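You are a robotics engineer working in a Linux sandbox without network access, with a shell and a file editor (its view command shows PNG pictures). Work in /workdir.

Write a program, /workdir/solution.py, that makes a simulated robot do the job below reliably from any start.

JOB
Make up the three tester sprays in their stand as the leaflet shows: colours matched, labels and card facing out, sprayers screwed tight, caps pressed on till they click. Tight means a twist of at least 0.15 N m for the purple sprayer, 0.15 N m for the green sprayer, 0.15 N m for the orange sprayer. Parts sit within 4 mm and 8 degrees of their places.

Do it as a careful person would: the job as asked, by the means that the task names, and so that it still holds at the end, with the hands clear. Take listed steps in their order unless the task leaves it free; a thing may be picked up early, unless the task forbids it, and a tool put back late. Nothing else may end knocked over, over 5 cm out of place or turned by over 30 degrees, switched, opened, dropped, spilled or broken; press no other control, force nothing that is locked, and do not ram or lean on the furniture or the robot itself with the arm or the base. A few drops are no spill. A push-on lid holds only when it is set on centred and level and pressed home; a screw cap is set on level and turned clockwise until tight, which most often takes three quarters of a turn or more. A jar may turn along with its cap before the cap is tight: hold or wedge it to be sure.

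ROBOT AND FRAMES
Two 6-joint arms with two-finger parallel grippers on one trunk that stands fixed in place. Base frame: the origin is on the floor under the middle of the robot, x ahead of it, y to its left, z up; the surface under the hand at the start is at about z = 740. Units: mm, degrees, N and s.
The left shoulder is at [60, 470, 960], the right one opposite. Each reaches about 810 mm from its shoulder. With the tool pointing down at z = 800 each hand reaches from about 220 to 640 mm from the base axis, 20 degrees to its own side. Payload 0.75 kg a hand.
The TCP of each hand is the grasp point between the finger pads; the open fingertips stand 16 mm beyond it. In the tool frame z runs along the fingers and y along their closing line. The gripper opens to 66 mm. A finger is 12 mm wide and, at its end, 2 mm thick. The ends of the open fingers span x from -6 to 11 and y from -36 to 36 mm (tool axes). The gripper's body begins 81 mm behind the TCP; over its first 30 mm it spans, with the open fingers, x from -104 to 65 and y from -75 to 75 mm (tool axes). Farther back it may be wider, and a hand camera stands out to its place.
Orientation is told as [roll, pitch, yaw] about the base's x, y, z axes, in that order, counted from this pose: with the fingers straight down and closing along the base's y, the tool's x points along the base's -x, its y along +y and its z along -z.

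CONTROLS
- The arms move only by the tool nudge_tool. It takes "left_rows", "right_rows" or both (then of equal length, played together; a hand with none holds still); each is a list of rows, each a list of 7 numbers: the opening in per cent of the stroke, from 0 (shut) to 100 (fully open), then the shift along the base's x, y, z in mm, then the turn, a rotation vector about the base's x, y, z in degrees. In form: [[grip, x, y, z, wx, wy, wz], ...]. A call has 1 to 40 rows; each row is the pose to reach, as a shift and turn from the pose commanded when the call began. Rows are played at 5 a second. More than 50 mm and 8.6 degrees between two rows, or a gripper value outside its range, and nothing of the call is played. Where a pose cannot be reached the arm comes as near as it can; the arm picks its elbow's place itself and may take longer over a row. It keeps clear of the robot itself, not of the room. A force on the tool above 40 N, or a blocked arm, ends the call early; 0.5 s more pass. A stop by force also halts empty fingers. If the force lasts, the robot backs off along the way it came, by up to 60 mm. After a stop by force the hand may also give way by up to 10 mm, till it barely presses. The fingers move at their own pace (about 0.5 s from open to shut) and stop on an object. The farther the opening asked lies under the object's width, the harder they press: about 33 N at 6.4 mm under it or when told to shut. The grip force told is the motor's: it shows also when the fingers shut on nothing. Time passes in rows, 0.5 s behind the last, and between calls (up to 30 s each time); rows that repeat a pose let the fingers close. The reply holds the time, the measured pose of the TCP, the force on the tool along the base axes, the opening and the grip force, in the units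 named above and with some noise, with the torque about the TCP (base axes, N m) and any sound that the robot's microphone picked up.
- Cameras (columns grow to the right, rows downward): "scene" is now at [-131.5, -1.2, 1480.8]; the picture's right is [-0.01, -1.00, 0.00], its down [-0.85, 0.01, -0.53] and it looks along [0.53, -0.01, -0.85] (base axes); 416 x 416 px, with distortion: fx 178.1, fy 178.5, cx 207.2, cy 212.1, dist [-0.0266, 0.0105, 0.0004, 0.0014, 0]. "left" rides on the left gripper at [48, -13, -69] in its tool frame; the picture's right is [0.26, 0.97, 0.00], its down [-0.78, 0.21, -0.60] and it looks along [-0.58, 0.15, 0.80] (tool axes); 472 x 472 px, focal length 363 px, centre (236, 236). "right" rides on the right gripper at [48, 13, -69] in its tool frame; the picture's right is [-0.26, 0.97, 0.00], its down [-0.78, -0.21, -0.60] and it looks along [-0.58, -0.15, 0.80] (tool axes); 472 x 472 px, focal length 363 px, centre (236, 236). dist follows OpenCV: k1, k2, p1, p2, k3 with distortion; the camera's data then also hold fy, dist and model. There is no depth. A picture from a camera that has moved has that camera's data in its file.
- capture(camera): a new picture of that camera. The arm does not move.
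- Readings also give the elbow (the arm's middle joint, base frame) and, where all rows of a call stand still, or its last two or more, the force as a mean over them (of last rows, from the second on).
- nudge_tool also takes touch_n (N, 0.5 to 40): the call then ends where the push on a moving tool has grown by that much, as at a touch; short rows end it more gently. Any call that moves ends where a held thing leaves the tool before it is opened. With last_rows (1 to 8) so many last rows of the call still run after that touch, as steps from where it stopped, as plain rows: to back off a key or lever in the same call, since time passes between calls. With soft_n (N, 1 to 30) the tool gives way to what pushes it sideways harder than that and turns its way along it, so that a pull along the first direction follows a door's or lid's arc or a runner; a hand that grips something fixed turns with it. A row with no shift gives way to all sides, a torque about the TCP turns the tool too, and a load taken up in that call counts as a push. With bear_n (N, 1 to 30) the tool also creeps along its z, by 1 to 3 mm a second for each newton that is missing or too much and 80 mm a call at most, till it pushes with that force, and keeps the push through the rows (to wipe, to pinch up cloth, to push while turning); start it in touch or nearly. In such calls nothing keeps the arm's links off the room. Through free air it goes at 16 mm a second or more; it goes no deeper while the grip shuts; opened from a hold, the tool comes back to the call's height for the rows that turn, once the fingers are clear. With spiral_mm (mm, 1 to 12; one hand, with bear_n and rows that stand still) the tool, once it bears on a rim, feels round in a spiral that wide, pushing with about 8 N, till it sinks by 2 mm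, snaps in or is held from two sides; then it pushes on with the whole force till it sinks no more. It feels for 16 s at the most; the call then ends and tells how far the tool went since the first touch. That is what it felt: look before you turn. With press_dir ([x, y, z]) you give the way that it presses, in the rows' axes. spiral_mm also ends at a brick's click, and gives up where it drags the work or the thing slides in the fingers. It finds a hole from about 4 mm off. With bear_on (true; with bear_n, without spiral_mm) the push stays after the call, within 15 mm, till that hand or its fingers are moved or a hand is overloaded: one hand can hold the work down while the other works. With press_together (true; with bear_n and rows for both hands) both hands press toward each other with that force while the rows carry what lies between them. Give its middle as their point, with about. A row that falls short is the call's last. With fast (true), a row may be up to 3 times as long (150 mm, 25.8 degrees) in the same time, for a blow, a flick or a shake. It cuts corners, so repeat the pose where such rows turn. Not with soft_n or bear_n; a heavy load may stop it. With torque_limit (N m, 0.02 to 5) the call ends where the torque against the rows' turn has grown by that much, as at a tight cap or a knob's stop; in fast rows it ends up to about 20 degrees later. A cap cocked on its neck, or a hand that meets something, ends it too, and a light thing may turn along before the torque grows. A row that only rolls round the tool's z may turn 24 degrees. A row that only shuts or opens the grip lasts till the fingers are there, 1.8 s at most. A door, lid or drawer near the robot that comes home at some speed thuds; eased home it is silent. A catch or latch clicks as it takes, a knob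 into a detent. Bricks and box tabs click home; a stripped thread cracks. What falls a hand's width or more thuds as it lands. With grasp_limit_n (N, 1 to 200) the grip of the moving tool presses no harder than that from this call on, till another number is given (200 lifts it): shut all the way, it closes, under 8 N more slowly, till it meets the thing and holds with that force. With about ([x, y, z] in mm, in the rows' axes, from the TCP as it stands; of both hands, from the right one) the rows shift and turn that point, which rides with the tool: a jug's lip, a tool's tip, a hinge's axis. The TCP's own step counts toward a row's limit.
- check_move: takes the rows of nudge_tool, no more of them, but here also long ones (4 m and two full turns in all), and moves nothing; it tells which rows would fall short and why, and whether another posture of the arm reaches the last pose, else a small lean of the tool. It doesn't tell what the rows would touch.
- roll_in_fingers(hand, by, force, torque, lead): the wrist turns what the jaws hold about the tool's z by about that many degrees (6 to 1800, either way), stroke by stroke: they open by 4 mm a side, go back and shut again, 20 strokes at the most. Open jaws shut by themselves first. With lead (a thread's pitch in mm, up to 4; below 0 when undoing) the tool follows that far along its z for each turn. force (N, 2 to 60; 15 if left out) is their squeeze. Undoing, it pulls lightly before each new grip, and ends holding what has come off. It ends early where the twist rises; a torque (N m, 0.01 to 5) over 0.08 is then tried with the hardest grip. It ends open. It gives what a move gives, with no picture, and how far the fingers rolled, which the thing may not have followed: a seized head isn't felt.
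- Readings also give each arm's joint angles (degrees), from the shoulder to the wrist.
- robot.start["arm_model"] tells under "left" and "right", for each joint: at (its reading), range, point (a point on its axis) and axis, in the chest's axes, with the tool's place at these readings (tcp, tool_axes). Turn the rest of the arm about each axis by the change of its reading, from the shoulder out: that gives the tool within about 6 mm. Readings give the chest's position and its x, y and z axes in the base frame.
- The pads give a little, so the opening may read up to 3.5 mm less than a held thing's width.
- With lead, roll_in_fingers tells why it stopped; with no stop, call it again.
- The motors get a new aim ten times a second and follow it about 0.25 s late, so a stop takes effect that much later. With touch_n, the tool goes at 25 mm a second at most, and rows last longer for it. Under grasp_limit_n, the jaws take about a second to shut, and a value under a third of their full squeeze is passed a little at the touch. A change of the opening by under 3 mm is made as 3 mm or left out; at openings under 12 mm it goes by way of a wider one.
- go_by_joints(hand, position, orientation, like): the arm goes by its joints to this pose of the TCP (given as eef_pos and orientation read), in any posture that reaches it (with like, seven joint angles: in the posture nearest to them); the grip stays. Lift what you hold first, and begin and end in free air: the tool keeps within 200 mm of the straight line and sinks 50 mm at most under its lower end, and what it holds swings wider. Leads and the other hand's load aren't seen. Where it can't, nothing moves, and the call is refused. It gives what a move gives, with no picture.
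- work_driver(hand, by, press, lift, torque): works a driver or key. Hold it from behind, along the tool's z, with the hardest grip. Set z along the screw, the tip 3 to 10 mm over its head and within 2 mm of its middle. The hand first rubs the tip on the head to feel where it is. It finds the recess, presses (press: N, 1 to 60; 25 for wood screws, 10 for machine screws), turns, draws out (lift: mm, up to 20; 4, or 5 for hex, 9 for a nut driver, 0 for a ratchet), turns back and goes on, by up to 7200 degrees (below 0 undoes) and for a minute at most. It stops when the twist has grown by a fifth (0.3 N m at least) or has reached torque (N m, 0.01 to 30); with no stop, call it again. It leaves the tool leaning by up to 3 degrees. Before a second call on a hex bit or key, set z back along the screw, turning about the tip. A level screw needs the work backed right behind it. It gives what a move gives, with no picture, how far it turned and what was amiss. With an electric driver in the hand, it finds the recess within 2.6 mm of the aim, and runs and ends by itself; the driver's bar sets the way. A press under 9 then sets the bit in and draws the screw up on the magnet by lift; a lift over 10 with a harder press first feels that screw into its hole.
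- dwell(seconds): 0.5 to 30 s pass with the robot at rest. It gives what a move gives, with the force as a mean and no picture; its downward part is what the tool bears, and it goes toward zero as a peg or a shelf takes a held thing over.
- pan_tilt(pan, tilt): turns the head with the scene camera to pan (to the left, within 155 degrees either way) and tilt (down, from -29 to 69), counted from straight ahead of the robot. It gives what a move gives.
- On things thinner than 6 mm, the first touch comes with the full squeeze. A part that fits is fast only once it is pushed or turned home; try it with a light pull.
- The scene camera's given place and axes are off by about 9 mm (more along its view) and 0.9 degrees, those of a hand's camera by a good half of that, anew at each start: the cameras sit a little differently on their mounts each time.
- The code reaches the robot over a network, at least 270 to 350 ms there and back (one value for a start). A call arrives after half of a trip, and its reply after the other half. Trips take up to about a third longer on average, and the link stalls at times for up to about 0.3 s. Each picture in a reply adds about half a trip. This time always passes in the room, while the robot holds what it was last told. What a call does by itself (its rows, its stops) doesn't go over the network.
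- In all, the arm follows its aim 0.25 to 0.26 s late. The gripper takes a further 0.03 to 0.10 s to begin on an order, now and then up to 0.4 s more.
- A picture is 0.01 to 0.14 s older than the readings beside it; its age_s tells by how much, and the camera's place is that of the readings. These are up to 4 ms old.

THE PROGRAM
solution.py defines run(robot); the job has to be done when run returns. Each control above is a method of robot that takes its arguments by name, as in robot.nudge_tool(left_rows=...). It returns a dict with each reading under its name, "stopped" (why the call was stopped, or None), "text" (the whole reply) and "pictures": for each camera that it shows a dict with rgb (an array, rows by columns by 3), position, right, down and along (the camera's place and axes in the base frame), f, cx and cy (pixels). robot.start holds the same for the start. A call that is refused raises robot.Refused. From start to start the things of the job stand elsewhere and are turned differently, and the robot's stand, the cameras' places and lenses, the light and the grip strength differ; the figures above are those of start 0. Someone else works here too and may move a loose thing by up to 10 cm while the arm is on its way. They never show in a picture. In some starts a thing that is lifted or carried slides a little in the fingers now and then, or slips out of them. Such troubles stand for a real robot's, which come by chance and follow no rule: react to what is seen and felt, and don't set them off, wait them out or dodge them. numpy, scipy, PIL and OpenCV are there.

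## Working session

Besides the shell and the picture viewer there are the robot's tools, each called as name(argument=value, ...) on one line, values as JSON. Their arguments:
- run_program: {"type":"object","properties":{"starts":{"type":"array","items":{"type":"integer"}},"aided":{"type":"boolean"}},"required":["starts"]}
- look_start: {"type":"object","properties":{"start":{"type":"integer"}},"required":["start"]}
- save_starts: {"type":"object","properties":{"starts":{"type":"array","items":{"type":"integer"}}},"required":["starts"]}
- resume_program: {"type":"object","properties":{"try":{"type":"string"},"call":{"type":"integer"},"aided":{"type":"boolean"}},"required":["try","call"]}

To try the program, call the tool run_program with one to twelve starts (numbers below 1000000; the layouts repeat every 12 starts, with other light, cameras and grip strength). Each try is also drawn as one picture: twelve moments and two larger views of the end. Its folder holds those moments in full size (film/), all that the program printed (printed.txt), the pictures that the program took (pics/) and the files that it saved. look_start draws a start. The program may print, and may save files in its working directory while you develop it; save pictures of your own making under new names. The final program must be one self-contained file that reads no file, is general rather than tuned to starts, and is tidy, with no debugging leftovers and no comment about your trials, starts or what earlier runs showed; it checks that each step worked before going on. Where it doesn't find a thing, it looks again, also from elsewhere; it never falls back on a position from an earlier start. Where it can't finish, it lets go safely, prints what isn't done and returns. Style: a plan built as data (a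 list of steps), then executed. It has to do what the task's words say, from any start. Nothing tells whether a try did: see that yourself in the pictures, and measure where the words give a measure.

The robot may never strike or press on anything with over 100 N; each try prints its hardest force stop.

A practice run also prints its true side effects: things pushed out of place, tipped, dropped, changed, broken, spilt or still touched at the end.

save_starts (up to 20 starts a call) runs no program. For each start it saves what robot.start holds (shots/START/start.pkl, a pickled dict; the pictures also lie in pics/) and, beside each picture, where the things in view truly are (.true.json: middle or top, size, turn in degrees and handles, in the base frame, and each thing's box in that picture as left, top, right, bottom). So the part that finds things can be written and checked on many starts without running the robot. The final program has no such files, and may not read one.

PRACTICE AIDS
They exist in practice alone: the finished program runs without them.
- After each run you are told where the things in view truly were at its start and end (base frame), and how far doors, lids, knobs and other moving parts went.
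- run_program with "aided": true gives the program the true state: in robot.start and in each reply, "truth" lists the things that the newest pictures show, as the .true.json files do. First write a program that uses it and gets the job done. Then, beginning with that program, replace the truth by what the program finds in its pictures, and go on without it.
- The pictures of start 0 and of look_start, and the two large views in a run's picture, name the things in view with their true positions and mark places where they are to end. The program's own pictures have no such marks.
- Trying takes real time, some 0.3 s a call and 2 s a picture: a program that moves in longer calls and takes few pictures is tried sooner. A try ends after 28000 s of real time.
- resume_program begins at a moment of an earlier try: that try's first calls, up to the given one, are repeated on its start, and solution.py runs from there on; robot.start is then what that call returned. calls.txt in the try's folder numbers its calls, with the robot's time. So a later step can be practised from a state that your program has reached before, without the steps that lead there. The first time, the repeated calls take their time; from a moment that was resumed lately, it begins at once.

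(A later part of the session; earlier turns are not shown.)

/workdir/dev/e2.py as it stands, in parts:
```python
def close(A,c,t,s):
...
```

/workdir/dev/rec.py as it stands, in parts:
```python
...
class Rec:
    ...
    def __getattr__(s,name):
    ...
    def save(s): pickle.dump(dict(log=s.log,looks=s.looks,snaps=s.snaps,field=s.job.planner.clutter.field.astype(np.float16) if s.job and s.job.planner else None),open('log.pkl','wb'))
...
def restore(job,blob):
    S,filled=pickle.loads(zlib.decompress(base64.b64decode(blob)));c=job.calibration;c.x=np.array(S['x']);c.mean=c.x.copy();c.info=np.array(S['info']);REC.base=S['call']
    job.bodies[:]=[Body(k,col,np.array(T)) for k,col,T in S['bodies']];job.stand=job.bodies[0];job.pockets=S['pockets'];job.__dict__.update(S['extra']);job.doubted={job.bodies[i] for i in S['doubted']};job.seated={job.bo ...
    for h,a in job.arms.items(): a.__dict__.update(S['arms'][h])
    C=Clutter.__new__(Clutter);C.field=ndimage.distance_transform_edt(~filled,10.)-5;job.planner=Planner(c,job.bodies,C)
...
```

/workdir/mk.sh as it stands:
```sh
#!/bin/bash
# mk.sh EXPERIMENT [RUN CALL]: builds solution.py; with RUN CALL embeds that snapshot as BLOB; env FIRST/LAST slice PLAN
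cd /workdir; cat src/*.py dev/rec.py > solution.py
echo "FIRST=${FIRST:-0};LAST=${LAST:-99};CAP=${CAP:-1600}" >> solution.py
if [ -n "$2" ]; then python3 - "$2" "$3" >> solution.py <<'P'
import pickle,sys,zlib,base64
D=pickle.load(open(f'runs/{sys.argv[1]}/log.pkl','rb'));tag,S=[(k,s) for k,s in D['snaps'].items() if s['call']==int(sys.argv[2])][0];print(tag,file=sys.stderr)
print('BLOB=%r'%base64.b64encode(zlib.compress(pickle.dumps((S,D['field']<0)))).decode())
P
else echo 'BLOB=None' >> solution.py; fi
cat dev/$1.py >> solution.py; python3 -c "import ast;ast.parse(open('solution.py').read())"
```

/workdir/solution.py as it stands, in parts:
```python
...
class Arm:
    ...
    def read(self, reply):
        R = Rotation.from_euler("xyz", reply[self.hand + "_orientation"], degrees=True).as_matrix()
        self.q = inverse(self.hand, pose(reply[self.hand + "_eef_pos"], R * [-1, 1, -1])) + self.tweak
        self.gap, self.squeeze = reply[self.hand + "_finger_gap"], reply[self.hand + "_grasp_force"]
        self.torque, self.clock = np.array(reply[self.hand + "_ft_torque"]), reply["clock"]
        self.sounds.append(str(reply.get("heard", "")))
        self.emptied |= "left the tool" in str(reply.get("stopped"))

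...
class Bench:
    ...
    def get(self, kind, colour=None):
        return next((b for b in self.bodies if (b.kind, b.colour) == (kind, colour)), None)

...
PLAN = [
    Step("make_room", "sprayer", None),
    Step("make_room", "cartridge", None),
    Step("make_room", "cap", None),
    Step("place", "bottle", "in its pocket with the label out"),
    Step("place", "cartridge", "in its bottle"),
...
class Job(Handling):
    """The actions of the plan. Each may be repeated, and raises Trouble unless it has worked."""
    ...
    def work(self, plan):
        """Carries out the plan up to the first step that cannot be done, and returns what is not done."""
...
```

```bash
cd /workdir && cat > dev/stress.py <<'EOF'
import os
DROPS=dict(bottle=0.7)
_take=Job.take
def take(job,part,leg):
    r=REC;r.pending=None
    n=r.dropped.get((part.kind,part.colour),0)
    if r.rng.random()<DROPS.get(part.kind,0) and n<1 and sum(r.dropped.values())<MOST:
        r.pending=[r.rng.choice([0,1,1,1]),leg.hand]
    _take(job,part,leg)
Job.take=take
class Dropper(Rec):
    def nudge_tool(s,**k):
        plain=Rec.__getattr__(s,'nudge_tool');hold=s.job.hold if s.job else None
        if s.pending and hold and s.pending[1]+'_rows' in k and k[s.pending[1]+'_rows'][0][0]==0 and len(k[s.pending[1]+'_rows'])>2:
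            if s.pending[0]>0: s.pending[0]-=1
            else:
                key=s.pending[1]+'_rows';rows=[list(x) for x in k[key]];i=int(s.rng.integers(1,len(rows)));s.pending=None
                rows=(rows+[rows[-1]]*2)[:i+2];rows=[[min(100,(hold.width+10)/.66) if n>=i else 0]+x[1:] for n,x in enumerate(rows)]
                plain(**{key:rows});o=plain(**{key:[[0,0,0,0,0,0,0]]*5})
                s.dropped[hold.part.kind,hold.part.colour]=1
                print(f'   [{s.n}] DROPPED {hold.part} row {i}/{len(k[key])} at',o[key[:-4]+'eef_pos'])
                o['stopped']='the held thing left the tool';return o
        return plain(**k)
def run(robot):
  import io,sys
  r=Dropper(robot);plan=PLAN;out=sys.stdout;sys.stdout=open('out.txt','w',1)
  r.rng=np.random.default_rng(int(abs(sum(robot.start['left_eef_pos'])+7*sum(robot.start['right_ft_force']))*100));r.dropped={};r.pending=None
  try:
    j=r.job=Job(r)
    if BLOB:
        restore(j,BLOB);plan=PLAN[FIRST:]
    undone=j.work(plan[:LAST])
  except Capped: undone=['CAPPED']
  except Exception: undone=['CRASH'];traceback.print_exc(file=sys.stdout)
  finally: r.save();sys.stdout.close();sys.stdout=out
  t=open('out.txt').read();print('UNDONE',undone[:3],'setbacks',t.count('Setback'),'drops',t.count('DROPPED'))
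MOST=3
EOF
LAST=4 CAP=900 ./mk.sh stress && tail -3 solution.py
```

```text
  finally: r.save();sys.stdout.close();sys.stdout=out
  t=open('out.txt').read();print('UNDONE',undone[:3],'setbacks',t.count('Setback'),'drops',t.count('DROPPED'))
MOST=3
```

run_program(starts=[132,133,134,135,136,137,138,139,140,141,142,143], aided=true)

```text
start 132: the program ran to its end; ended at 622 s after 303 calls; force stops 0; side effects: none; picture: runs/028_start132/film.png
truly, at the start (base frame, mm): lavender tester bottle middle [491.0, 128.0, 786.0], turned -134.0 degrees; purple scent cartridge middle [634.0, -178.0, 762.0], turned -17.0 degrees; lime tester bottle middle [613.0, 231.0, 786.0], turned 11.0 degrees; green scent cartridge middle [434.0, -247.0, 762.0], turned 145.0 degrees; sandal tester bottle middle [399.0, 222.0, 786.0], turned 84.0 degrees; orange scent cartridge middle [649.0, 50.0, 762.0], turned -148.0 degrees; tester card middle [449.0, -60.0, 772.0], turned -90.0 degrees; purple sprayer middle [381.0, -147.0, 756.0], turned -90.0 degrees; purple spray cap middle [428.0, 46.0, 752.0], turned -85.0 degrees; green sprayer middle [507.0, -419.0, 756.0], turned 109.0 degrees; green spray cap middle [332.0, 37.0, 752.0], turned 60.0 degrees; orange sprayer middle [481.0, -164.0, 756.0], turned -145.0 degrees; orange spray cap middle [311.0, -34.0, 752.0], turned -178.0 degrees; trial floor cleaner bottle middle [465.0, 360.0, 813.0], turned -55.0 degrees
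truly, at the end (base frame, mm): lavender tester bottle middle [550.0, 14.0, 792.0], turned -90.0 degrees; purple scent cartridge middle [634.0, -178.0, 762.0], turned -17.0 degrees; lime tester bottle middle [551.0, -60.0, 792.0], turned -90.0 degrees; green scent cartridge middle [434.0, -247.0, 762.0], turned 145.0 degrees; sandal tester bottle middle [549.0, -134.0, 792.0], turned -89.0 degrees; orange scent cartridge middle [649.0, 50.0, 762.0], turned -148.0 degrees; tester card middle [449.0, -60.0, 772.0], turned -90.0 degrees; purple sprayer middle [381.0, -147.0, 756.0], turned -90.0 degrees; purple spray cap middle [428.0, 46.0, 752.0], turned -85.0 degrees; green sprayer middle [507.0, -419.0, 756.0], turned 109.0 degrees; green spray cap middle [332.0, 37.0, 752.0], turned 60.0 degrees; orange sprayer middle [481.0, -164.0, 756.0], turned -145.0 degrees; orange spray cap middle [311.0, -34.0, 752.0], turned -178.0 degrees; trial floor cleaner bottle middle [465.0, 360.0, 813.0], turned -55.0 degrees; trial toilet cleaner price card middle [452.0, 492.0, 770.0], turned -90.0 degrees; trial floor cleaner price card middle [452.0, 584.0, 770.0], turned -90.0 degrees
UNDONE [] setbacks 1 drops 1

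start 133: the program ran to its end; ended at 1094 s after 487 calls; force stops 0; side effects: none; picture: runs/028_start133/film.png
truly, at the start (base frame, mm): lavender tester bottle middle [610.0, 178.0, 786.0], turned -99.0 degrees; purple scent cartridge middle [389.0, 5.0, 762.0], turned 111.0 degrees; lime tester bottle middle [451.0, 224.0, 786.0], turned -125.0 degrees; green scent cartridge middle [332.0, -119.0, 762.0], turned -30.0 degrees; sandal tester bottle middle [529.0, 142.0, 786.0], turned -134.0 degrees; orange scent cartridge middle [611.0, -398.0, 762.0], turned 72.0 degrees; tester card middle [449.0, -60.0, 772.0], turned -90.0 degrees; purple sprayer middle [641.0, -269.0, 756.0], turned 26.0 degrees; purple spray cap middle [455.0, -150.0, 752.0], turned 111.0 degrees; green sprayer middle [498.0, -386.0, 756.0], turned 143.0 degrees; green spray cap middle [685.0, 229.0, 752.0], turned -114.0 degrees; orange sprayer middle [564.0, -76.0, 783.0], turned 83.0 degrees; orange spray cap middle [444.0, -204.0, 752.0], turned -27.0 degrees; trial floor cleaner bottle middle [465.0, 360.0, 813.0], turned -55.0 degrees; trial bathroom cleaner bottle middle [545.0, 360.0, 813.0], turned 80.0 degrees
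truly, at the end (base frame, mm): lavender tester bottle middle [551.0, 15.0, 792.0], turned -89.0 degrees; purple scent cartridge middle [389.0, 5.0, 762.0], turned 111.0 degrees; lime tester bottle middle [551.0, -61.0, 792.0], turned -91.0 degrees; green scent cartridge middle [332.0, -119.0, 762.0], turned -30.0 degrees; sandal tester bottle middle [551.0, -135.0, 792.0], turned -92.0 degrees; orange scent cartridge middle [611.0, -398.0, 762.0], turned 72.0 degrees; tester card middle [449.0, -60.0, 772.0], turned -90.0 degrees; purple sprayer middle [641.0, -269.0, 756.0], turned 26.0 degrees; purple spray cap middle [455.0, -150.0, 752.0], turned 111.0 degrees; green sprayer middle [498.0, -386.0, 756.0], turned 143.0 degrees; green spray cap middle [685.0, 229.0, 752.0], turned -114.0 degrees; orange sprayer middle [405.0, 64.0, 755.0], turned -30.0 degrees; orange spray cap middle [444.0, -204.0, 752.0], turned -27.0 degrees; trial floor cleaner bottle middle [465.0, 360.0, 813.0], turned -55.0 degrees; trial toilet cleaner price card middle [452.0, 492.0, 770.0], turned -90.0 degrees; trial floor cleaner price card middle [452.0, 584.0, 770.0], turned -90.0 degrees
UNDONE [] setbacks 3 drops 3

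start 134: the program ran to its end; ended at 1194 s after 505 calls; force stops 0; side effects: none; picture: runs/028_start134/film.png
truly, at the start (base frame, mm): lavender tester bottle middle [520.0, 157.0, 786.0], turned 71.0 degrees; purple scent cartridge middle [404.0, -148.0, 762.0], turned 154.0 degrees; lime tester bottle middle [604.0, 134.0, 786.0], turned 86.0 degrees; green scent cartridge middle [656.0, -155.0, 762.0], turned 81.0 degrees; sandal tester bottle middle [417.0, 142.0, 786.0], turned 108.0 degrees; orange scent cartridge middle [509.0, -390.0, 762.0], turned -168.0 degrees; tester card middle [449.0, -60.0, 772.0], turned -90.0 degrees; purple sprayer middle [478.0, -201.0, 756.0], turned 147.0 degrees; purple spray cap middle [360.0, -40.0, 752.0], turned 103.0 degrees; green sprayer middle [674.0, -352.0, 756.0], turned -125.0 degrees; green spray cap middle [493.0, 57.0, 752.0], turned 172.0 degrees; orange sprayer middle [359.0, -95.0, 756.0], turned 179.0 degrees; orange spray cap middle [372.0, 45.0, 752.0], turned -164.0 degrees; trial floor cleaner bottle middle [465.0, 360.0, 813.0], turned -55.0 degrees; trial bathroom cleaner bottle middle [545.0, 360.0, 813.0], turned 80.0 degrees; trial toilet cleaner bottle middle [630.0, 356.0, 815.0], turned -115.0 degrees
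truly, at the end (base frame, mm): lavender tester bottle middle [551.0, 14.0, 792.0], turned -90.0 degrees; purple scent cartridge middle [404.0, -148.0, 762.0], turned 154.0 degrees; lime tester bottle middle [550.0, -61.0, 792.0], turned -90.0 degrees; green scent cartridge middle [656.0, -155.0, 762.0], turned 81.0 degrees; sandal tester bottle middle [550.0, -134.0, 792.0], turned -91.0 degrees; orange scent cartridge middle [509.0, -390.0, 762.0], turned -168.0 degrees; tester card middle [449.0, -60.0, 772.0], turned -90.0 degrees; purple sprayer middle [478.0, -201.0, 756.0], turned 147.0 degrees; purple spray cap middle [360.0, -40.0, 752.0], turned 103.0 degrees; green sprayer middle [674.0, -352.0, 756.0], turned -125.0 degrees; green spray cap middle [493.0, 57.0, 752.0], turned 172.0 degrees; orange sprayer middle [359.0, -95.0, 756.0], turned 179.0 degrees; orange spray cap middle [372.0, 45.0, 752.0], turned -164.0 degrees; trial floor cleaner bottle middle [465.0, 360.0, 813.0], turned -55.0 degrees; trial toilet cleaner price card middle [452.0, 492.0, 770.0], turned -90.0 degrees; trial floor cleaner price card middle [452.0, 584.0, 770.0], turned -90.0 degrees
UNDONE [] setbacks 4 drops 3

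start 135: the program ran to its end; ended at 785 s after 355 calls; force stops 0; side effects: none; picture: runs/028_start135/film.png
truly, at the start (base frame, mm): lavender tester bottle middle [304.0, -175.0, 786.0], turned -141.0 degrees; purple scent cartridge middle [488.0, 48.0, 762.0], turned -64.0 degrees; lime tester bottle middle [603.0, 7.0, 786.0], turned 102.0 degrees; green scent cartridge middle [620.0, -270.0, 762.0], turned -64.0 degrees; sandal tester bottle middle [326.0, -46.0, 786.0], turned 67.0 degrees; orange scent cartridge middle [301.0, -273.0, 762.0], turned -111.0 degrees; tester card middle [399.0, -110.0, 772.0], turned -90.0 degrees; purple sprayer middle [416.0, -231.0, 756.0], turned -16.0 degrees; purple spray cap middle [579.0, 101.0, 752.0], turned 89.0 degrees; green sprayer middle [666.0, -175.0, 776.0], turned 136.0 degrees; green spray cap middle [405.0, 25.0, 752.0], turned 118.0 degrees; orange sprayer middle [601.0, -142.0, 756.0], turned 153.0 degrees; orange spray cap middle [395.0, 112.0, 752.0], turned 129.0 degrees; trial floor cleaner bottle middle [415.0, 310.0, 813.0], turned -55.0 degrees; trial bathroom cleaner bottle middle [495.0, 310.0, 813.0], turned 80.0 degrees; trial toilet cleaner bottle middle [580.0, 306.0, 815.0], turned -115.0 degrees
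truly, at the end (base frame, mm): lavender tester bottle middle [500.0, -35.0, 792.0], turned -89.0 degrees; purple scent cartridge middle [488.0, 48.0, 762.0], turned -64.0 degrees; lime tester bottle middle [501.0, -109.0, 792.0], turned -89.0 degrees; green scent cartridge middle [620.0, -270.0, 762.0], turned -64.0 degrees; sandal tester bottle middle [500.0, -185.0, 792.0], turned -90.0 degrees; orange scent cartridge middle [301.0, -273.0, 762.0], turned -111.0 degrees; tester card middle [399.0, -110.0, 772.0], turned -90.0 degrees; purple sprayer middle [416.0, -231.0, 756.0], turned -16.0 degrees; purple spray cap middle [579.0, 101.0, 752.0], turned 89.0 degrees; green sprayer middle [336.0, 26.0, 755.0], turned 31.0 degrees; green spray cap middle [405.0, 25.0, 752.0], turned 118.0 degrees; orange spray cap middle [395.0, 112.0, 752.0], turned 129.0 degrees; trial toilet cleaner price card middle [402.0, 442.0, 770.0], turned -90.0 degrees; trial floor cleaner price card middle [402.0, 534.0, 770.0], turned -90.0 degrees; trial floor cleaner bottle middle [415.0, 310.0, 813.0], turned -55.0 degrees; trial bathroom cleaner price card middle [402.0, 626.0, 770.0], turned -90.0 degrees
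UNDONE [] setbacks 2 drops 2

start 136: the program ran to its end; ended at 1113 s after 467 calls; force stops 0; side effects: none; picture: runs/028_start136/film.png
truly, at the start (base frame, mm): lavender tester bottle middle [473.0, 133.0, 786.0], turned -168.0 degrees; purple scent cartridge middle [319.0, -49.0, 762.0], turned -128.0 degrees; lime tester bottle middle [694.0, 225.0, 786.0], turned -108.0 degrees; green scent cartridge middle [600.0, -317.0, 762.0], turned 22.0 degrees; sandal tester bottle middle [581.0, 72.0, 786.0], turned 106.0 degrees; orange scent cartridge middle [572.0, -197.0, 749.0], turned -97.0 degrees; tester card middle [399.0, -60.0, 772.0], turned -90.0 degrees; purple sprayer middle [399.0, -155.0, 756.0], turned -2.0 degrees; purple spray cap middle [326.0, 43.0, 752.0], turned -103.0 degrees; green sprayer middle [518.0, -206.0, 760.0], turned -37.0 degrees; green spray cap middle [461.0, 225.0, 752.0], turned 156.0 degrees; orange sprayer middle [484.0, -23.0, 781.0], turned 90.0 degrees; orange spray cap middle [514.0, 242.0, 752.0], turned 163.0 degrees; trial floor cleaner bottle middle [415.0, 360.0, 813.0], turned -55.0 degrees; trial bathroom cleaner bottle middle [495.0, 360.0, 813.0], turned 80.0 degrees
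truly, at the end (base frame, mm): lavender tester bottle middle [500.0, 16.0, 792.0], turned -89.0 degrees; purple scent cartridge middle [319.0, -49.0, 762.0], turned -128.0 degrees; lime tester bottle middle [501.0, -61.0, 792.0], turned -90.0 degrees; green scent cartridge middle [600.0, -317.0, 762.0], turned 22.0 degrees; sandal tester bottle middle [501.0, -135.0, 792.0], turned -89.0 degrees; tester card middle [399.0, -60.0, 772.0], turned -90.0 degrees; purple sprayer middle [399.0, -155.0, 756.0], turned -2.0 degrees; purple spray cap middle [326.0, 43.0, 752.0], turned -103.0 degrees; green sprayer middle [518.0, -206.0, 760.0], turned -37.0 degrees; green spray cap middle [461.0, 225.0, 752.0], turned 156.0 degrees; orange sprayer middle [373.0, -209.0, 756.0], turned -90.0 degrees; orange spray cap middle [512.0, 263.0, 752.0], turned 169.0 degrees; trial floor cleaner bottle middle [415.0, 360.0, 813.0], turned -55.0 degrees; trial toilet cleaner price card middle [402.0, 492.0, 770.0], turned -90.0 degrees; trial floor cleaner price card middle [402.0, 584.0, 770.0], turned -90.0 degrees; trial bathroom cleaner bottle middle [495.0, 360.0, 813.0], turned 80.0 degrees
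UNDONE [] setbacks 3 drops 3

start 137: the program ran to its end; ended at 843 s after 385 calls; force stops 0; side effects: none; picture: runs/028_start137/film.png
truly, at the start (base frame, mm): lavender tester bottle middle [360.0, -48.0, 786.0], turned 97.0 degrees; purple scent cartridge middle [450.0, -151.0, 762.0], turned 91.0 degrees; lime tester bottle middle [683.0, 261.0, 786.0], turned -129.0 degrees; green scent cartridge middle [580.0, -204.0, 749.0], turned 166.0 degrees; sandal tester bottle middle [512.0, 101.0, 786.0], turned -86.0 degrees; orange scent cartridge middle [612.0, 92.0, 762.0], turned -60.0 degrees; tester card middle [449.0, -60.0, 772.0], turned -90.0 degrees; purple sprayer middle [354.0, -219.0, 756.0], turned 32.0 degrees; purple spray cap middle [545.0, 186.0, 752.0], turned 142.0 degrees; green sprayer middle [586.0, -352.0, 793.0], turned 170.0 degrees; green spray cap middle [482.0, 229.0, 752.0], turned 112.0 degrees; orange sprayer middle [381.0, -333.0, 756.0], turned -56.0 degrees; orange spray cap middle [459.0, 128.0, 752.0], turned -179.0 degrees
truly, at the end (base frame, mm): lavender tester bottle middle [551.0, 14.0, 792.0], turned -89.0 degrees; purple scent cartridge middle [450.0, -151.0, 762.0], turned 91.0 degrees; lime tester bottle middle [550.0, -59.0, 792.0], turned -91.0 degrees; green scent cartridge middle [580.0, -204.0, 749.0], turned 166.0 degrees; sandal tester bottle middle [551.0, -134.0, 792.0], turned -90.0 degrees; orange scent cartridge middle [612.0, 92.0, 762.0], turned -60.0 degrees; tester card middle [449.0, -60.0, 772.0], turned -90.0 degrees; purple sprayer middle [354.0, -219.0, 756.0], turned 32.0 degrees; purple spray cap middle [545.0, 186.0, 752.0], turned 142.0 degrees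; green sprayer middle [586.0, -352.0, 793.0], turned 170.0 degrees; green spray cap middle [482.0, 229.0, 752.0], turned 112.0 degrees; orange sprayer middle [381.0, -333.0, 756.0], turned -56.0 degrees; orange spray cap middle [459.0, 128.0, 752.0], turned -179.0 degrees; trial floor cleaner bottle middle [465.0, 360.0, 813.0], turned -55.0 degrees; trial toilet cleaner price card middle [452.0, 492.0, 770.0], turned -90.0 degrees; trial floor cleaner price card middle [452.0, 584.0, 770.0], turned -90.0 degrees
UNDONE [] setbacks 3 drops 3

start 138: the program ran to its end; ended at 1032 s after 451 calls; force stops 0; side effects: none; picture: runs/028_start138/film.png
truly, at the start (base frame, mm): lavender tester bottle middle [381.0, 191.0, 786.0], turned 25.0 degrees; purple scent cartridge middle [585.0, -221.0, 762.0], turned 88.0 degrees; lime tester bottle middle [762.0, 279.0, 786.0], turned 96.0 degrees; green scent cartridge middle [498.0, -126.0, 762.0], turned 38.0 degrees; sandal tester bottle middle [530.0, 172.0, 786.0], turned -146.0 degrees; orange scent cartridge middle [416.0, -163.0, 762.0], turned 42.0 degrees; tester card middle [449.0, -60.0, 772.0], turned -90.0 degrees; purple sprayer middle [650.0, -117.0, 756.0], turned -90.0 degrees; purple spray cap middle [424.0, 72.0, 752.0], turned 37.0 degrees; green sprayer middle [408.0, -320.0, 756.0], turned -102.0 degrees; green spray cap middle [353.0, -99.0, 752.0], turned -156.0 degrees; orange sprayer middle [348.0, -41.0, 756.0], turned -8.0 degrees; orange spray cap middle [478.0, 258.0, 752.0], turned 7.0 degrees; trial floor cleaner bottle middle [465.0, 360.0, 813.0], turned -55.0 degrees
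truly, at the end (base frame, mm): lavender tester bottle middle [550.0, 15.0, 792.0], turned -89.0 degrees; purple scent cartridge middle [585.0, -221.0, 762.0], turned 88.0 degrees; lime tester bottle middle [551.0, -59.0, 792.0], turned -90.0 degrees; green scent cartridge middle [498.0, -126.0, 762.0], turned 38.0 degrees; sandal tester bottle middle [549.0, -135.0, 792.0], turned -90.0 degrees; orange scent cartridge middle [416.0, -163.0, 762.0], turned 42.0 degrees; tester card middle [449.0, -60.0, 772.0], turned -90.0 degrees; purple sprayer middle [650.0, -117.0, 756.0], turned -90.0 degrees; purple spray cap middle [424.0, 72.0, 752.0], turned 37.0 degrees; green sprayer middle [408.0, -320.0, 756.0], turned -102.0 degrees; green spray cap middle [353.0, -99.0, 752.0], turned -156.0 degrees; orange sprayer middle [348.0, -41.0, 756.0], turned -8.0 degrees; orange spray cap middle [478.0, 258.0, 752.0], turned 7.0 degrees; trial floor cleaner bottle middle [465.0, 360.0, 813.0], turned -55.0 degrees; trial toilet cleaner price card middle [452.0, 492.0, 770.0], turned -90.0 degrees; trial floor cleaner price card middle [452.0, 584.0, 770.0], turned -90.0 degrees
UNDONE [] setbacks 3 drops 3

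start 139: the program ran to its end; ended at 721 s after 324 calls; force stops 0; side effects: none; picture: runs/028_start139/film.png
truly, at the start (base frame, mm): lavender tester bottle middle [369.0, 46.0, 786.0], turned -32.0 degrees; purple scent cartridge middle [394.0, -193.0, 762.0], turned 143.0 degrees; lime tester bottle middle [639.0, -10.0, 786.0], turned 17.0 degrees; green scent cartridge middle [476.0, -400.0, 762.0], turned -148.0 degrees; sandal tester bottle middle [528.0, 124.0, 786.0], turned -5.0 degrees; orange scent cartridge middle [659.0, -439.0, 762.0], turned -54.0 degrees; tester card middle [449.0, -60.0, 772.0], turned -90.0 degrees; purple sprayer middle [391.0, -367.0, 756.0], turned 91.0 degrees; purple spray cap middle [508.0, 260.0, 752.0], turned 11.0 degrees; green sprayer middle [306.0, -221.0, 756.0], turned -42.0 degrees; green spray cap middle [498.0, -157.0, 752.0], turned 163.0 degrees; orange sprayer middle [442.0, -302.0, 756.0], turned -78.0 degrees; orange spray cap middle [658.0, 222.0, 752.0], turned 68.0 degrees; trial floor cleaner bottle middle [465.0, 360.0, 813.0], turned -55.0 degrees
truly, at the end (base frame, mm): lavender tester bottle middle [550.0, 15.0, 792.0], turned -88.0 degrees; purple scent cartridge middle [394.0, -193.0, 762.0], turned 143.0 degrees; lime tester bottle middle [551.0, -60.0, 792.0], turned -89.0 degrees; green scent cartridge middle [476.0, -400.0, 762.0], turned -148.0 degrees; sandal tester bottle middle [550.0, -136.0, 792.0], turned -89.0 degrees; orange scent cartridge middle [659.0, -439.0, 762.0], turned -54.0 degrees; tester card middle [449.0, -60.0, 772.0], turned -90.0 degrees; purple sprayer middle [391.0, -367.0, 756.0], turned 91.0 degrees; purple spray cap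 middle [508.0, 260.0, 752.0], turned 11.0 degrees; green sprayer middle [306.0, -221.0, 756.0], turned -42.0 degrees; green spray cap middle [498.0, -157.0, 752.0], turned 163.0 degrees; orange sprayer middle [442.0, -302.0, 756.0], turned -78.0 degrees; orange spray cap middle [658.0, 222.0, 752.0], turned 68.0 degrees; trial floor cleaner bottle middle [465.0, 360.0, 813.0], turned -55.0 degrees; trial toilet cleaner price card middle [452.0, 492.0, 770.0], turned -90.0 degrees; trial floor cleaner price card middle [452.0, 584.0, 770.0], turned -90.0 degrees
UNDONE [] setbacks 3 drops 2

start 140: the program ran to its end; ended at 1181 s after 517 calls; force stops 0; side effects: none; picture: runs/028_start140/film.png
truly, at the start (base frame, mm): lavender tester bottle middle [444.0, 37.0, 786.0], turned 50.0 degrees; purple scent cartridge middle [595.0, -115.0, 762.0], turned 96.0 degrees; lime tester bottle middle [677.0, 46.0, 786.0], turned -15.0 degrees; green scent cartridge middle [386.0, -333.0, 762.0], turned 26.0 degrees; sandal tester bottle middle [562.0, 98.0, 786.0], turned -100.0 degrees; orange scent cartridge middle [445.0, -255.0, 762.0], turned 127.0 degrees; tester card middle [399.0, -210.0, 772.0], turned -90.0 degrees; purple sprayer middle [590.0, -373.0, 756.0], turned -13.0 degrees; purple spray cap middle [278.0, -221.0, 752.0], turned -167.0 degrees; green sprayer middle [582.0, -330.0, 756.0], turned -18.0 degrees; green spray cap middle [359.0, -104.0, 752.0], turned 67.0 degrees; orange sprayer middle [478.0, -351.0, 756.0], turned -28.0 degrees; orange spray cap middle [291.0, -150.0, 752.0], turned 0.0 degrees; trial floor cleaner bottle middle [415.0, 210.0, 813.0], turned -55.0 degrees; trial bathroom cleaner bottle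 middle [495.0, 210.0, 813.0], turned 80.0 degrees; trial toilet cleaner bottle middle [580.0, 206.0, 815.0], turned -115.0 degrees
truly, at the end (base frame, mm): lavender tester bottle middle [501.0, -135.0, 792.0], turned -90.0 degrees; purple scent cartridge middle [360.0, 4.0, 762.0], turned 139.0 degrees; lime tester bottle middle [501.0, -209.0, 792.0], turned -89.0 degrees; green scent cartridge middle [386.0, -333.0, 762.0], turned 26.0 degrees; sandal tester bottle middle [501.0, -284.0, 792.0], turned -90.0 degrees; orange scent cartridge middle [445.0, -255.0, 762.0], turned 127.0 degrees; tester card middle [399.0, -210.0, 772.0], turned -90.0 degrees; purple sprayer middle [590.0, -373.0, 756.0], turned -13.0 degrees; purple spray cap middle [278.0, -221.0, 752.0], turned -167.0 degrees; green sprayer middle [582.0, -330.0, 756.0], turned -18.0 degrees; green spray cap middle [359.0, -104.0, 752.0], turned 67.0 degrees; orange sprayer middle [478.0, -351.0, 756.0], turned -28.0 degrees; orange spray cap middle [291.0, -150.0, 752.0], turned 0.0 degrees; trial floor cleaner price card middle [402.0, 434.0, 770.0], turned -90.0 degrees; trial bathroom cleaner price card middle [402.0, 526.0, 770.0], turned -90.0 degrees; trial toilet cleaner price card middle [402.0, 342.0, 770.0], turned -90.0 degrees
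UNDONE [] setbacks 4 drops 3

start 141: the program ran to its end; ended at 2111 s after 725 calls; force stops 0; side effects: none; picture: runs/028_start141/film.png
truly, at the start (base frame, mm): lavender tester bottle middle [321.0, 213.0, 786.0], turned 33.0 degrees; purple scent cartridge middle [526.0, -186.0, 749.0], turned 96.0 degrees; lime tester bottle middle [624.0, 130.0, 786.0], turned 51.0 degrees; green scent cartridge middle [489.0, -122.0, 762.0], turned -174.0 degrees; sandal tester bottle middle [347.0, 45.0, 786.0], turned 126.0 degrees; orange scent cartridge middle [401.0, -280.0, 762.0], turned 113.0 degrees; tester card middle [449.0, -60.0, 772.0], turned -90.0 degrees; purple sprayer middle [642.0, -176.0, 756.0], turned -68.0 degrees; purple spray cap middle [518.0, 187.0, 752.0], turned -179.0 degrees; green sprayer middle [408.0, -145.0, 756.0], turned 67.0 degrees; green spray cap middle [511.0, 132.0, 752.0], turned -11.0 degrees; orange sprayer middle [677.0, -332.0, 756.0], turned -147.0 degrees; orange spray cap middle [448.0, 52.0, 752.0], turned -131.0 degrees; trial floor cleaner bottle middle [465.0, 360.0, 813.0], turned -55.0 degrees; trial bathroom cleaner bottle middle [545.0, 360.0, 813.0], turned 80.0 degrees; trial toilet cleaner bottle middle [630.0, 356.0, 815.0], turned -115.0 degrees
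truly, at the end (base frame, mm): lavender tester bottle middle [550.0, 15.0, 792.0], turned -92.0 degrees; purple scent cartridge middle [526.0, -186.0, 749.0], turned 96.0 degrees; lime tester bottle middle [224.0, 19.0, 760.0], turned -121.0 degrees; green scent cartridge middle [489.0, -122.0, 762.0], turned -174.0 degrees; sandal tester bottle middle [551.0, -61.0, 791.0], turned 31.0 degrees; orange scent cartridge middle [401.0, -280.0, 762.0], turned 113.0 degrees; tester card middle [449.0, -60.0, 772.0], turned -90.0 degrees; purple sprayer middle [642.0, -176.0, 756.0], turned -68.0 degrees; purple spray cap middle [518.0, 187.0, 752.0], turned -179.0 degrees; green sprayer middle [408.0, -145.0, 756.0], turned 67.0 degrees; green spray cap middle [511.0, 132.0, 752.0], turned -11.0 degrees; orange sprayer middle [677.0, -332.0, 756.0], turned -147.0 degrees; orange spray cap middle [448.0, 52.0, 752.0], turned -131.0 degrees; trial floor cleaner bottle middle [465.0, 360.0, 813.0], turned -55.0 degrees; trial toilet cleaner price card middle [452.0, 492.0, 770.0], turned -90.0 degrees; trial floor cleaner price card middle [452.0, 584.0, 770.0], turned -90.0 degrees
UNDONE ['the green bottle is not in its pocket with the label out', 'the orange bottle is not in its pocket with the label out'] setbacks 11 drops 3

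start 142: the program ran to its end; ended at 799 s after 361 calls; force stops 0; side effects: none; picture: runs/028_start142/film.png
truly, at the start (base frame, mm): lavender tester bottle middle [516.0, 216.0, 786.0], turned -34.0 degrees; purple scent cartridge middle [588.0, -397.0, 762.0], turned -92.0 degrees; lime tester bottle middle [506.0, 123.0, 786.0], turned 4.0 degrees; green scent cartridge middle [426.0, -418.0, 762.0], turned 90.0 degrees; sandal tester bottle middle [327.0, 126.0, 786.0], turned -37.0 degrees; orange scent cartridge middle [476.0, -374.0, 762.0], turned -112.0 degrees; tester card middle [399.0, -60.0, 772.0], turned -90.0 degrees; purple sprayer middle [486.0, -194.0, 756.0], turned 175.0 degrees; purple spray cap middle [439.0, -114.0, 752.0], turned 145.0 degrees; green sprayer middle [391.0, -267.0, 756.0], turned -79.0 degrees; green spray cap middle [342.0, 16.0, 752.0], turned -104.0 degrees; orange sprayer middle [305.0, -180.0, 756.0], turned -178.0 degrees; orange spray cap middle [391.0, 211.0, 752.0], turned -177.0 degrees; trial floor cleaner bottle middle [415.0, 360.0, 813.0], turned -55.0 degrees; trial bathroom cleaner bottle middle [495.0, 360.0, 813.0], turned 80.0 degrees; tester leaflet middle [714.0, -3.0, 873.0], turned -102.0 degrees
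truly, at the end (base frame, mm): lavender tester bottle middle [500.0, 15.0, 792.0], turned -90.0 degrees; purple scent cartridge middle [588.0, -397.0, 762.0], turned -92.0 degrees; lime tester bottle middle [500.0, -59.0, 792.0], turned -90.0 degrees; green scent cartridge middle [426.0, -418.0, 762.0], turned 90.0 degrees; sandal tester bottle middle [500.0, -134.0, 792.0], turned -90.0 degrees; orange scent cartridge middle [476.0, -374.0, 762.0], turned -112.0 degrees; tester card middle [399.0, -60.0, 772.0], turned -90.0 degrees; purple sprayer middle [486.0, -194.0, 756.0], turned 175.0 degrees; purple spray cap middle [439.0, -114.0, 752.0], turned 145.0 degrees; green sprayer middle [391.0, -267.0, 756.0], turned -79.0 degrees; green spray cap middle [342.0, 16.0, 752.0], turned -104.0 degrees; orange sprayer middle [305.0, -180.0, 756.0], turned -178.0 degrees; orange spray cap middle [391.0, 211.0, 752.0], turned -177.0 degrees; trial floor cleaner bottle middle [415.0, 360.0, 813.0], turned -55.0 degrees; trial toilet cleaner price card middle [402.0, 492.0, 770.0], turned -90.0 degrees; trial floor cleaner price card middle [402.0, 584.0, 770.0], turned -90.0 degrees
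UNDONE [] setbacks 2 drops 2

start 143: the program ran to its end; ended at 1358 s after 566 calls; force stops 0; side effects: none; picture: runs/028_start143/film.png
truly, at the start (base frame, mm): lavender tester bottle middle [501.0, 169.0, 786.0], turned -169.0 degrees; purple scent cartridge middle [613.0, -364.0, 762.0], turned 170.0 degrees; lime tester bottle middle [544.0, 102.0, 786.0], turned -78.0 degrees; green scent cartridge middle [368.0, -270.0, 762.0], turned -115.0 degrees; sandal tester bottle middle [362.0, 68.0, 786.0], turned -142.0 degrees; orange scent cartridge middle [608.0, -169.0, 762.0], turned 3.0 degrees; tester card middle [399.0, -160.0, 772.0], turned -90.0 degrees; purple sprayer middle [482.0, -547.0, 756.0], turned 0.0 degrees; purple spray cap middle [553.0, 3.0, 752.0], turned -148.0 degrees; green sprayer middle [515.0, -316.0, 759.0], turned -112.0 degrees; orange sprayer middle [280.0, -175.0, 756.0], turned 78.0 degrees; orange spray cap middle [612.0, 142.0, 752.0], turned -108.0 degrees; trial floor cleaner bottle middle [415.0, 260.0, 813.0], turned -55.0 degrees; trial bathroom cleaner bottle middle [495.0, 260.0, 813.0], turned 80.0 degrees; trial toilet cleaner bottle middle [580.0, 256.0, 815.0], turned -115.0 degrees; trial toilet cleaner price card middle [402.0, 392.0, 770.0], turned -90.0 degrees
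truly, at the end (base frame, mm): lavender tester bottle middle [501.0, -84.0, 792.0], turned -89.0 degrees; purple scent cartridge middle [613.0, -364.0, 762.0], turned 170.0 degrees; lime tester bottle middle [501.0, -159.0, 792.0], turned -90.0 degrees; green scent cartridge middle [309.0, -236.0, 749.0], turned 81.0 degrees; sandal tester bottle middle [501.0, -236.0, 792.0], turned -89.0 degrees; tester card middle [399.0, -160.0, 772.0], turned -90.0 degrees; purple sprayer middle [482.0, -547.0, 756.0], turned 0.0 degrees; purple spray cap middle [553.0, 3.0, 752.0], turned -148.0 degrees; green sprayer middle [435.0, -14.0, 755.0], turned -150.0 degrees; green spray cap middle [346.0, -16.0, 752.0], turned 66.0 degrees; orange sprayer middle [280.0, -175.0, 756.0], turned 78.0 degrees; orange spray cap middle [612.0, 142.0, 752.0], turned -108.0 degrees; trial floor cleaner price card middle [402.0, 484.0, 770.0], turned -90.0 degrees; trial toilet cleaner price card middle [402.0, 392.0, 770.0], turned -90.0 degrees; trial bathroom cleaner price card middle [402.0, 576.0, 770.0], turned -90.0 degrees; trial floor cleaner bottle middle [415.0, 260.0, 813.0], turned -55.0 degrees
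UNDONE [] setbacks 4 drops 3
```

```bash
cd /workdir && cp bak/final_027.py solution.py && wc -l solution.py src/* && ls runs | tail -15
```

```text
  2436 solution.py
   170 src/a_kin.py
   103 src/b1_shape.py
   125 src/b2_models.py
   237 src/b3_view.py
   192 src/c_calib.py
   341 src/d_find.py
   157 src/e_arm.py
   372 src/f_plan.py
   187 src/g_bench.py
   375 src/h_job.py
   200 src/i_plan.py
  4895 total
027_start129
027_start130
027_start131
028_start132
028_start133
028_start134
028_start135
028_start136
028_start137
028_start138
028_start139
028_start140
028_start141
028_start142
028_start143
```

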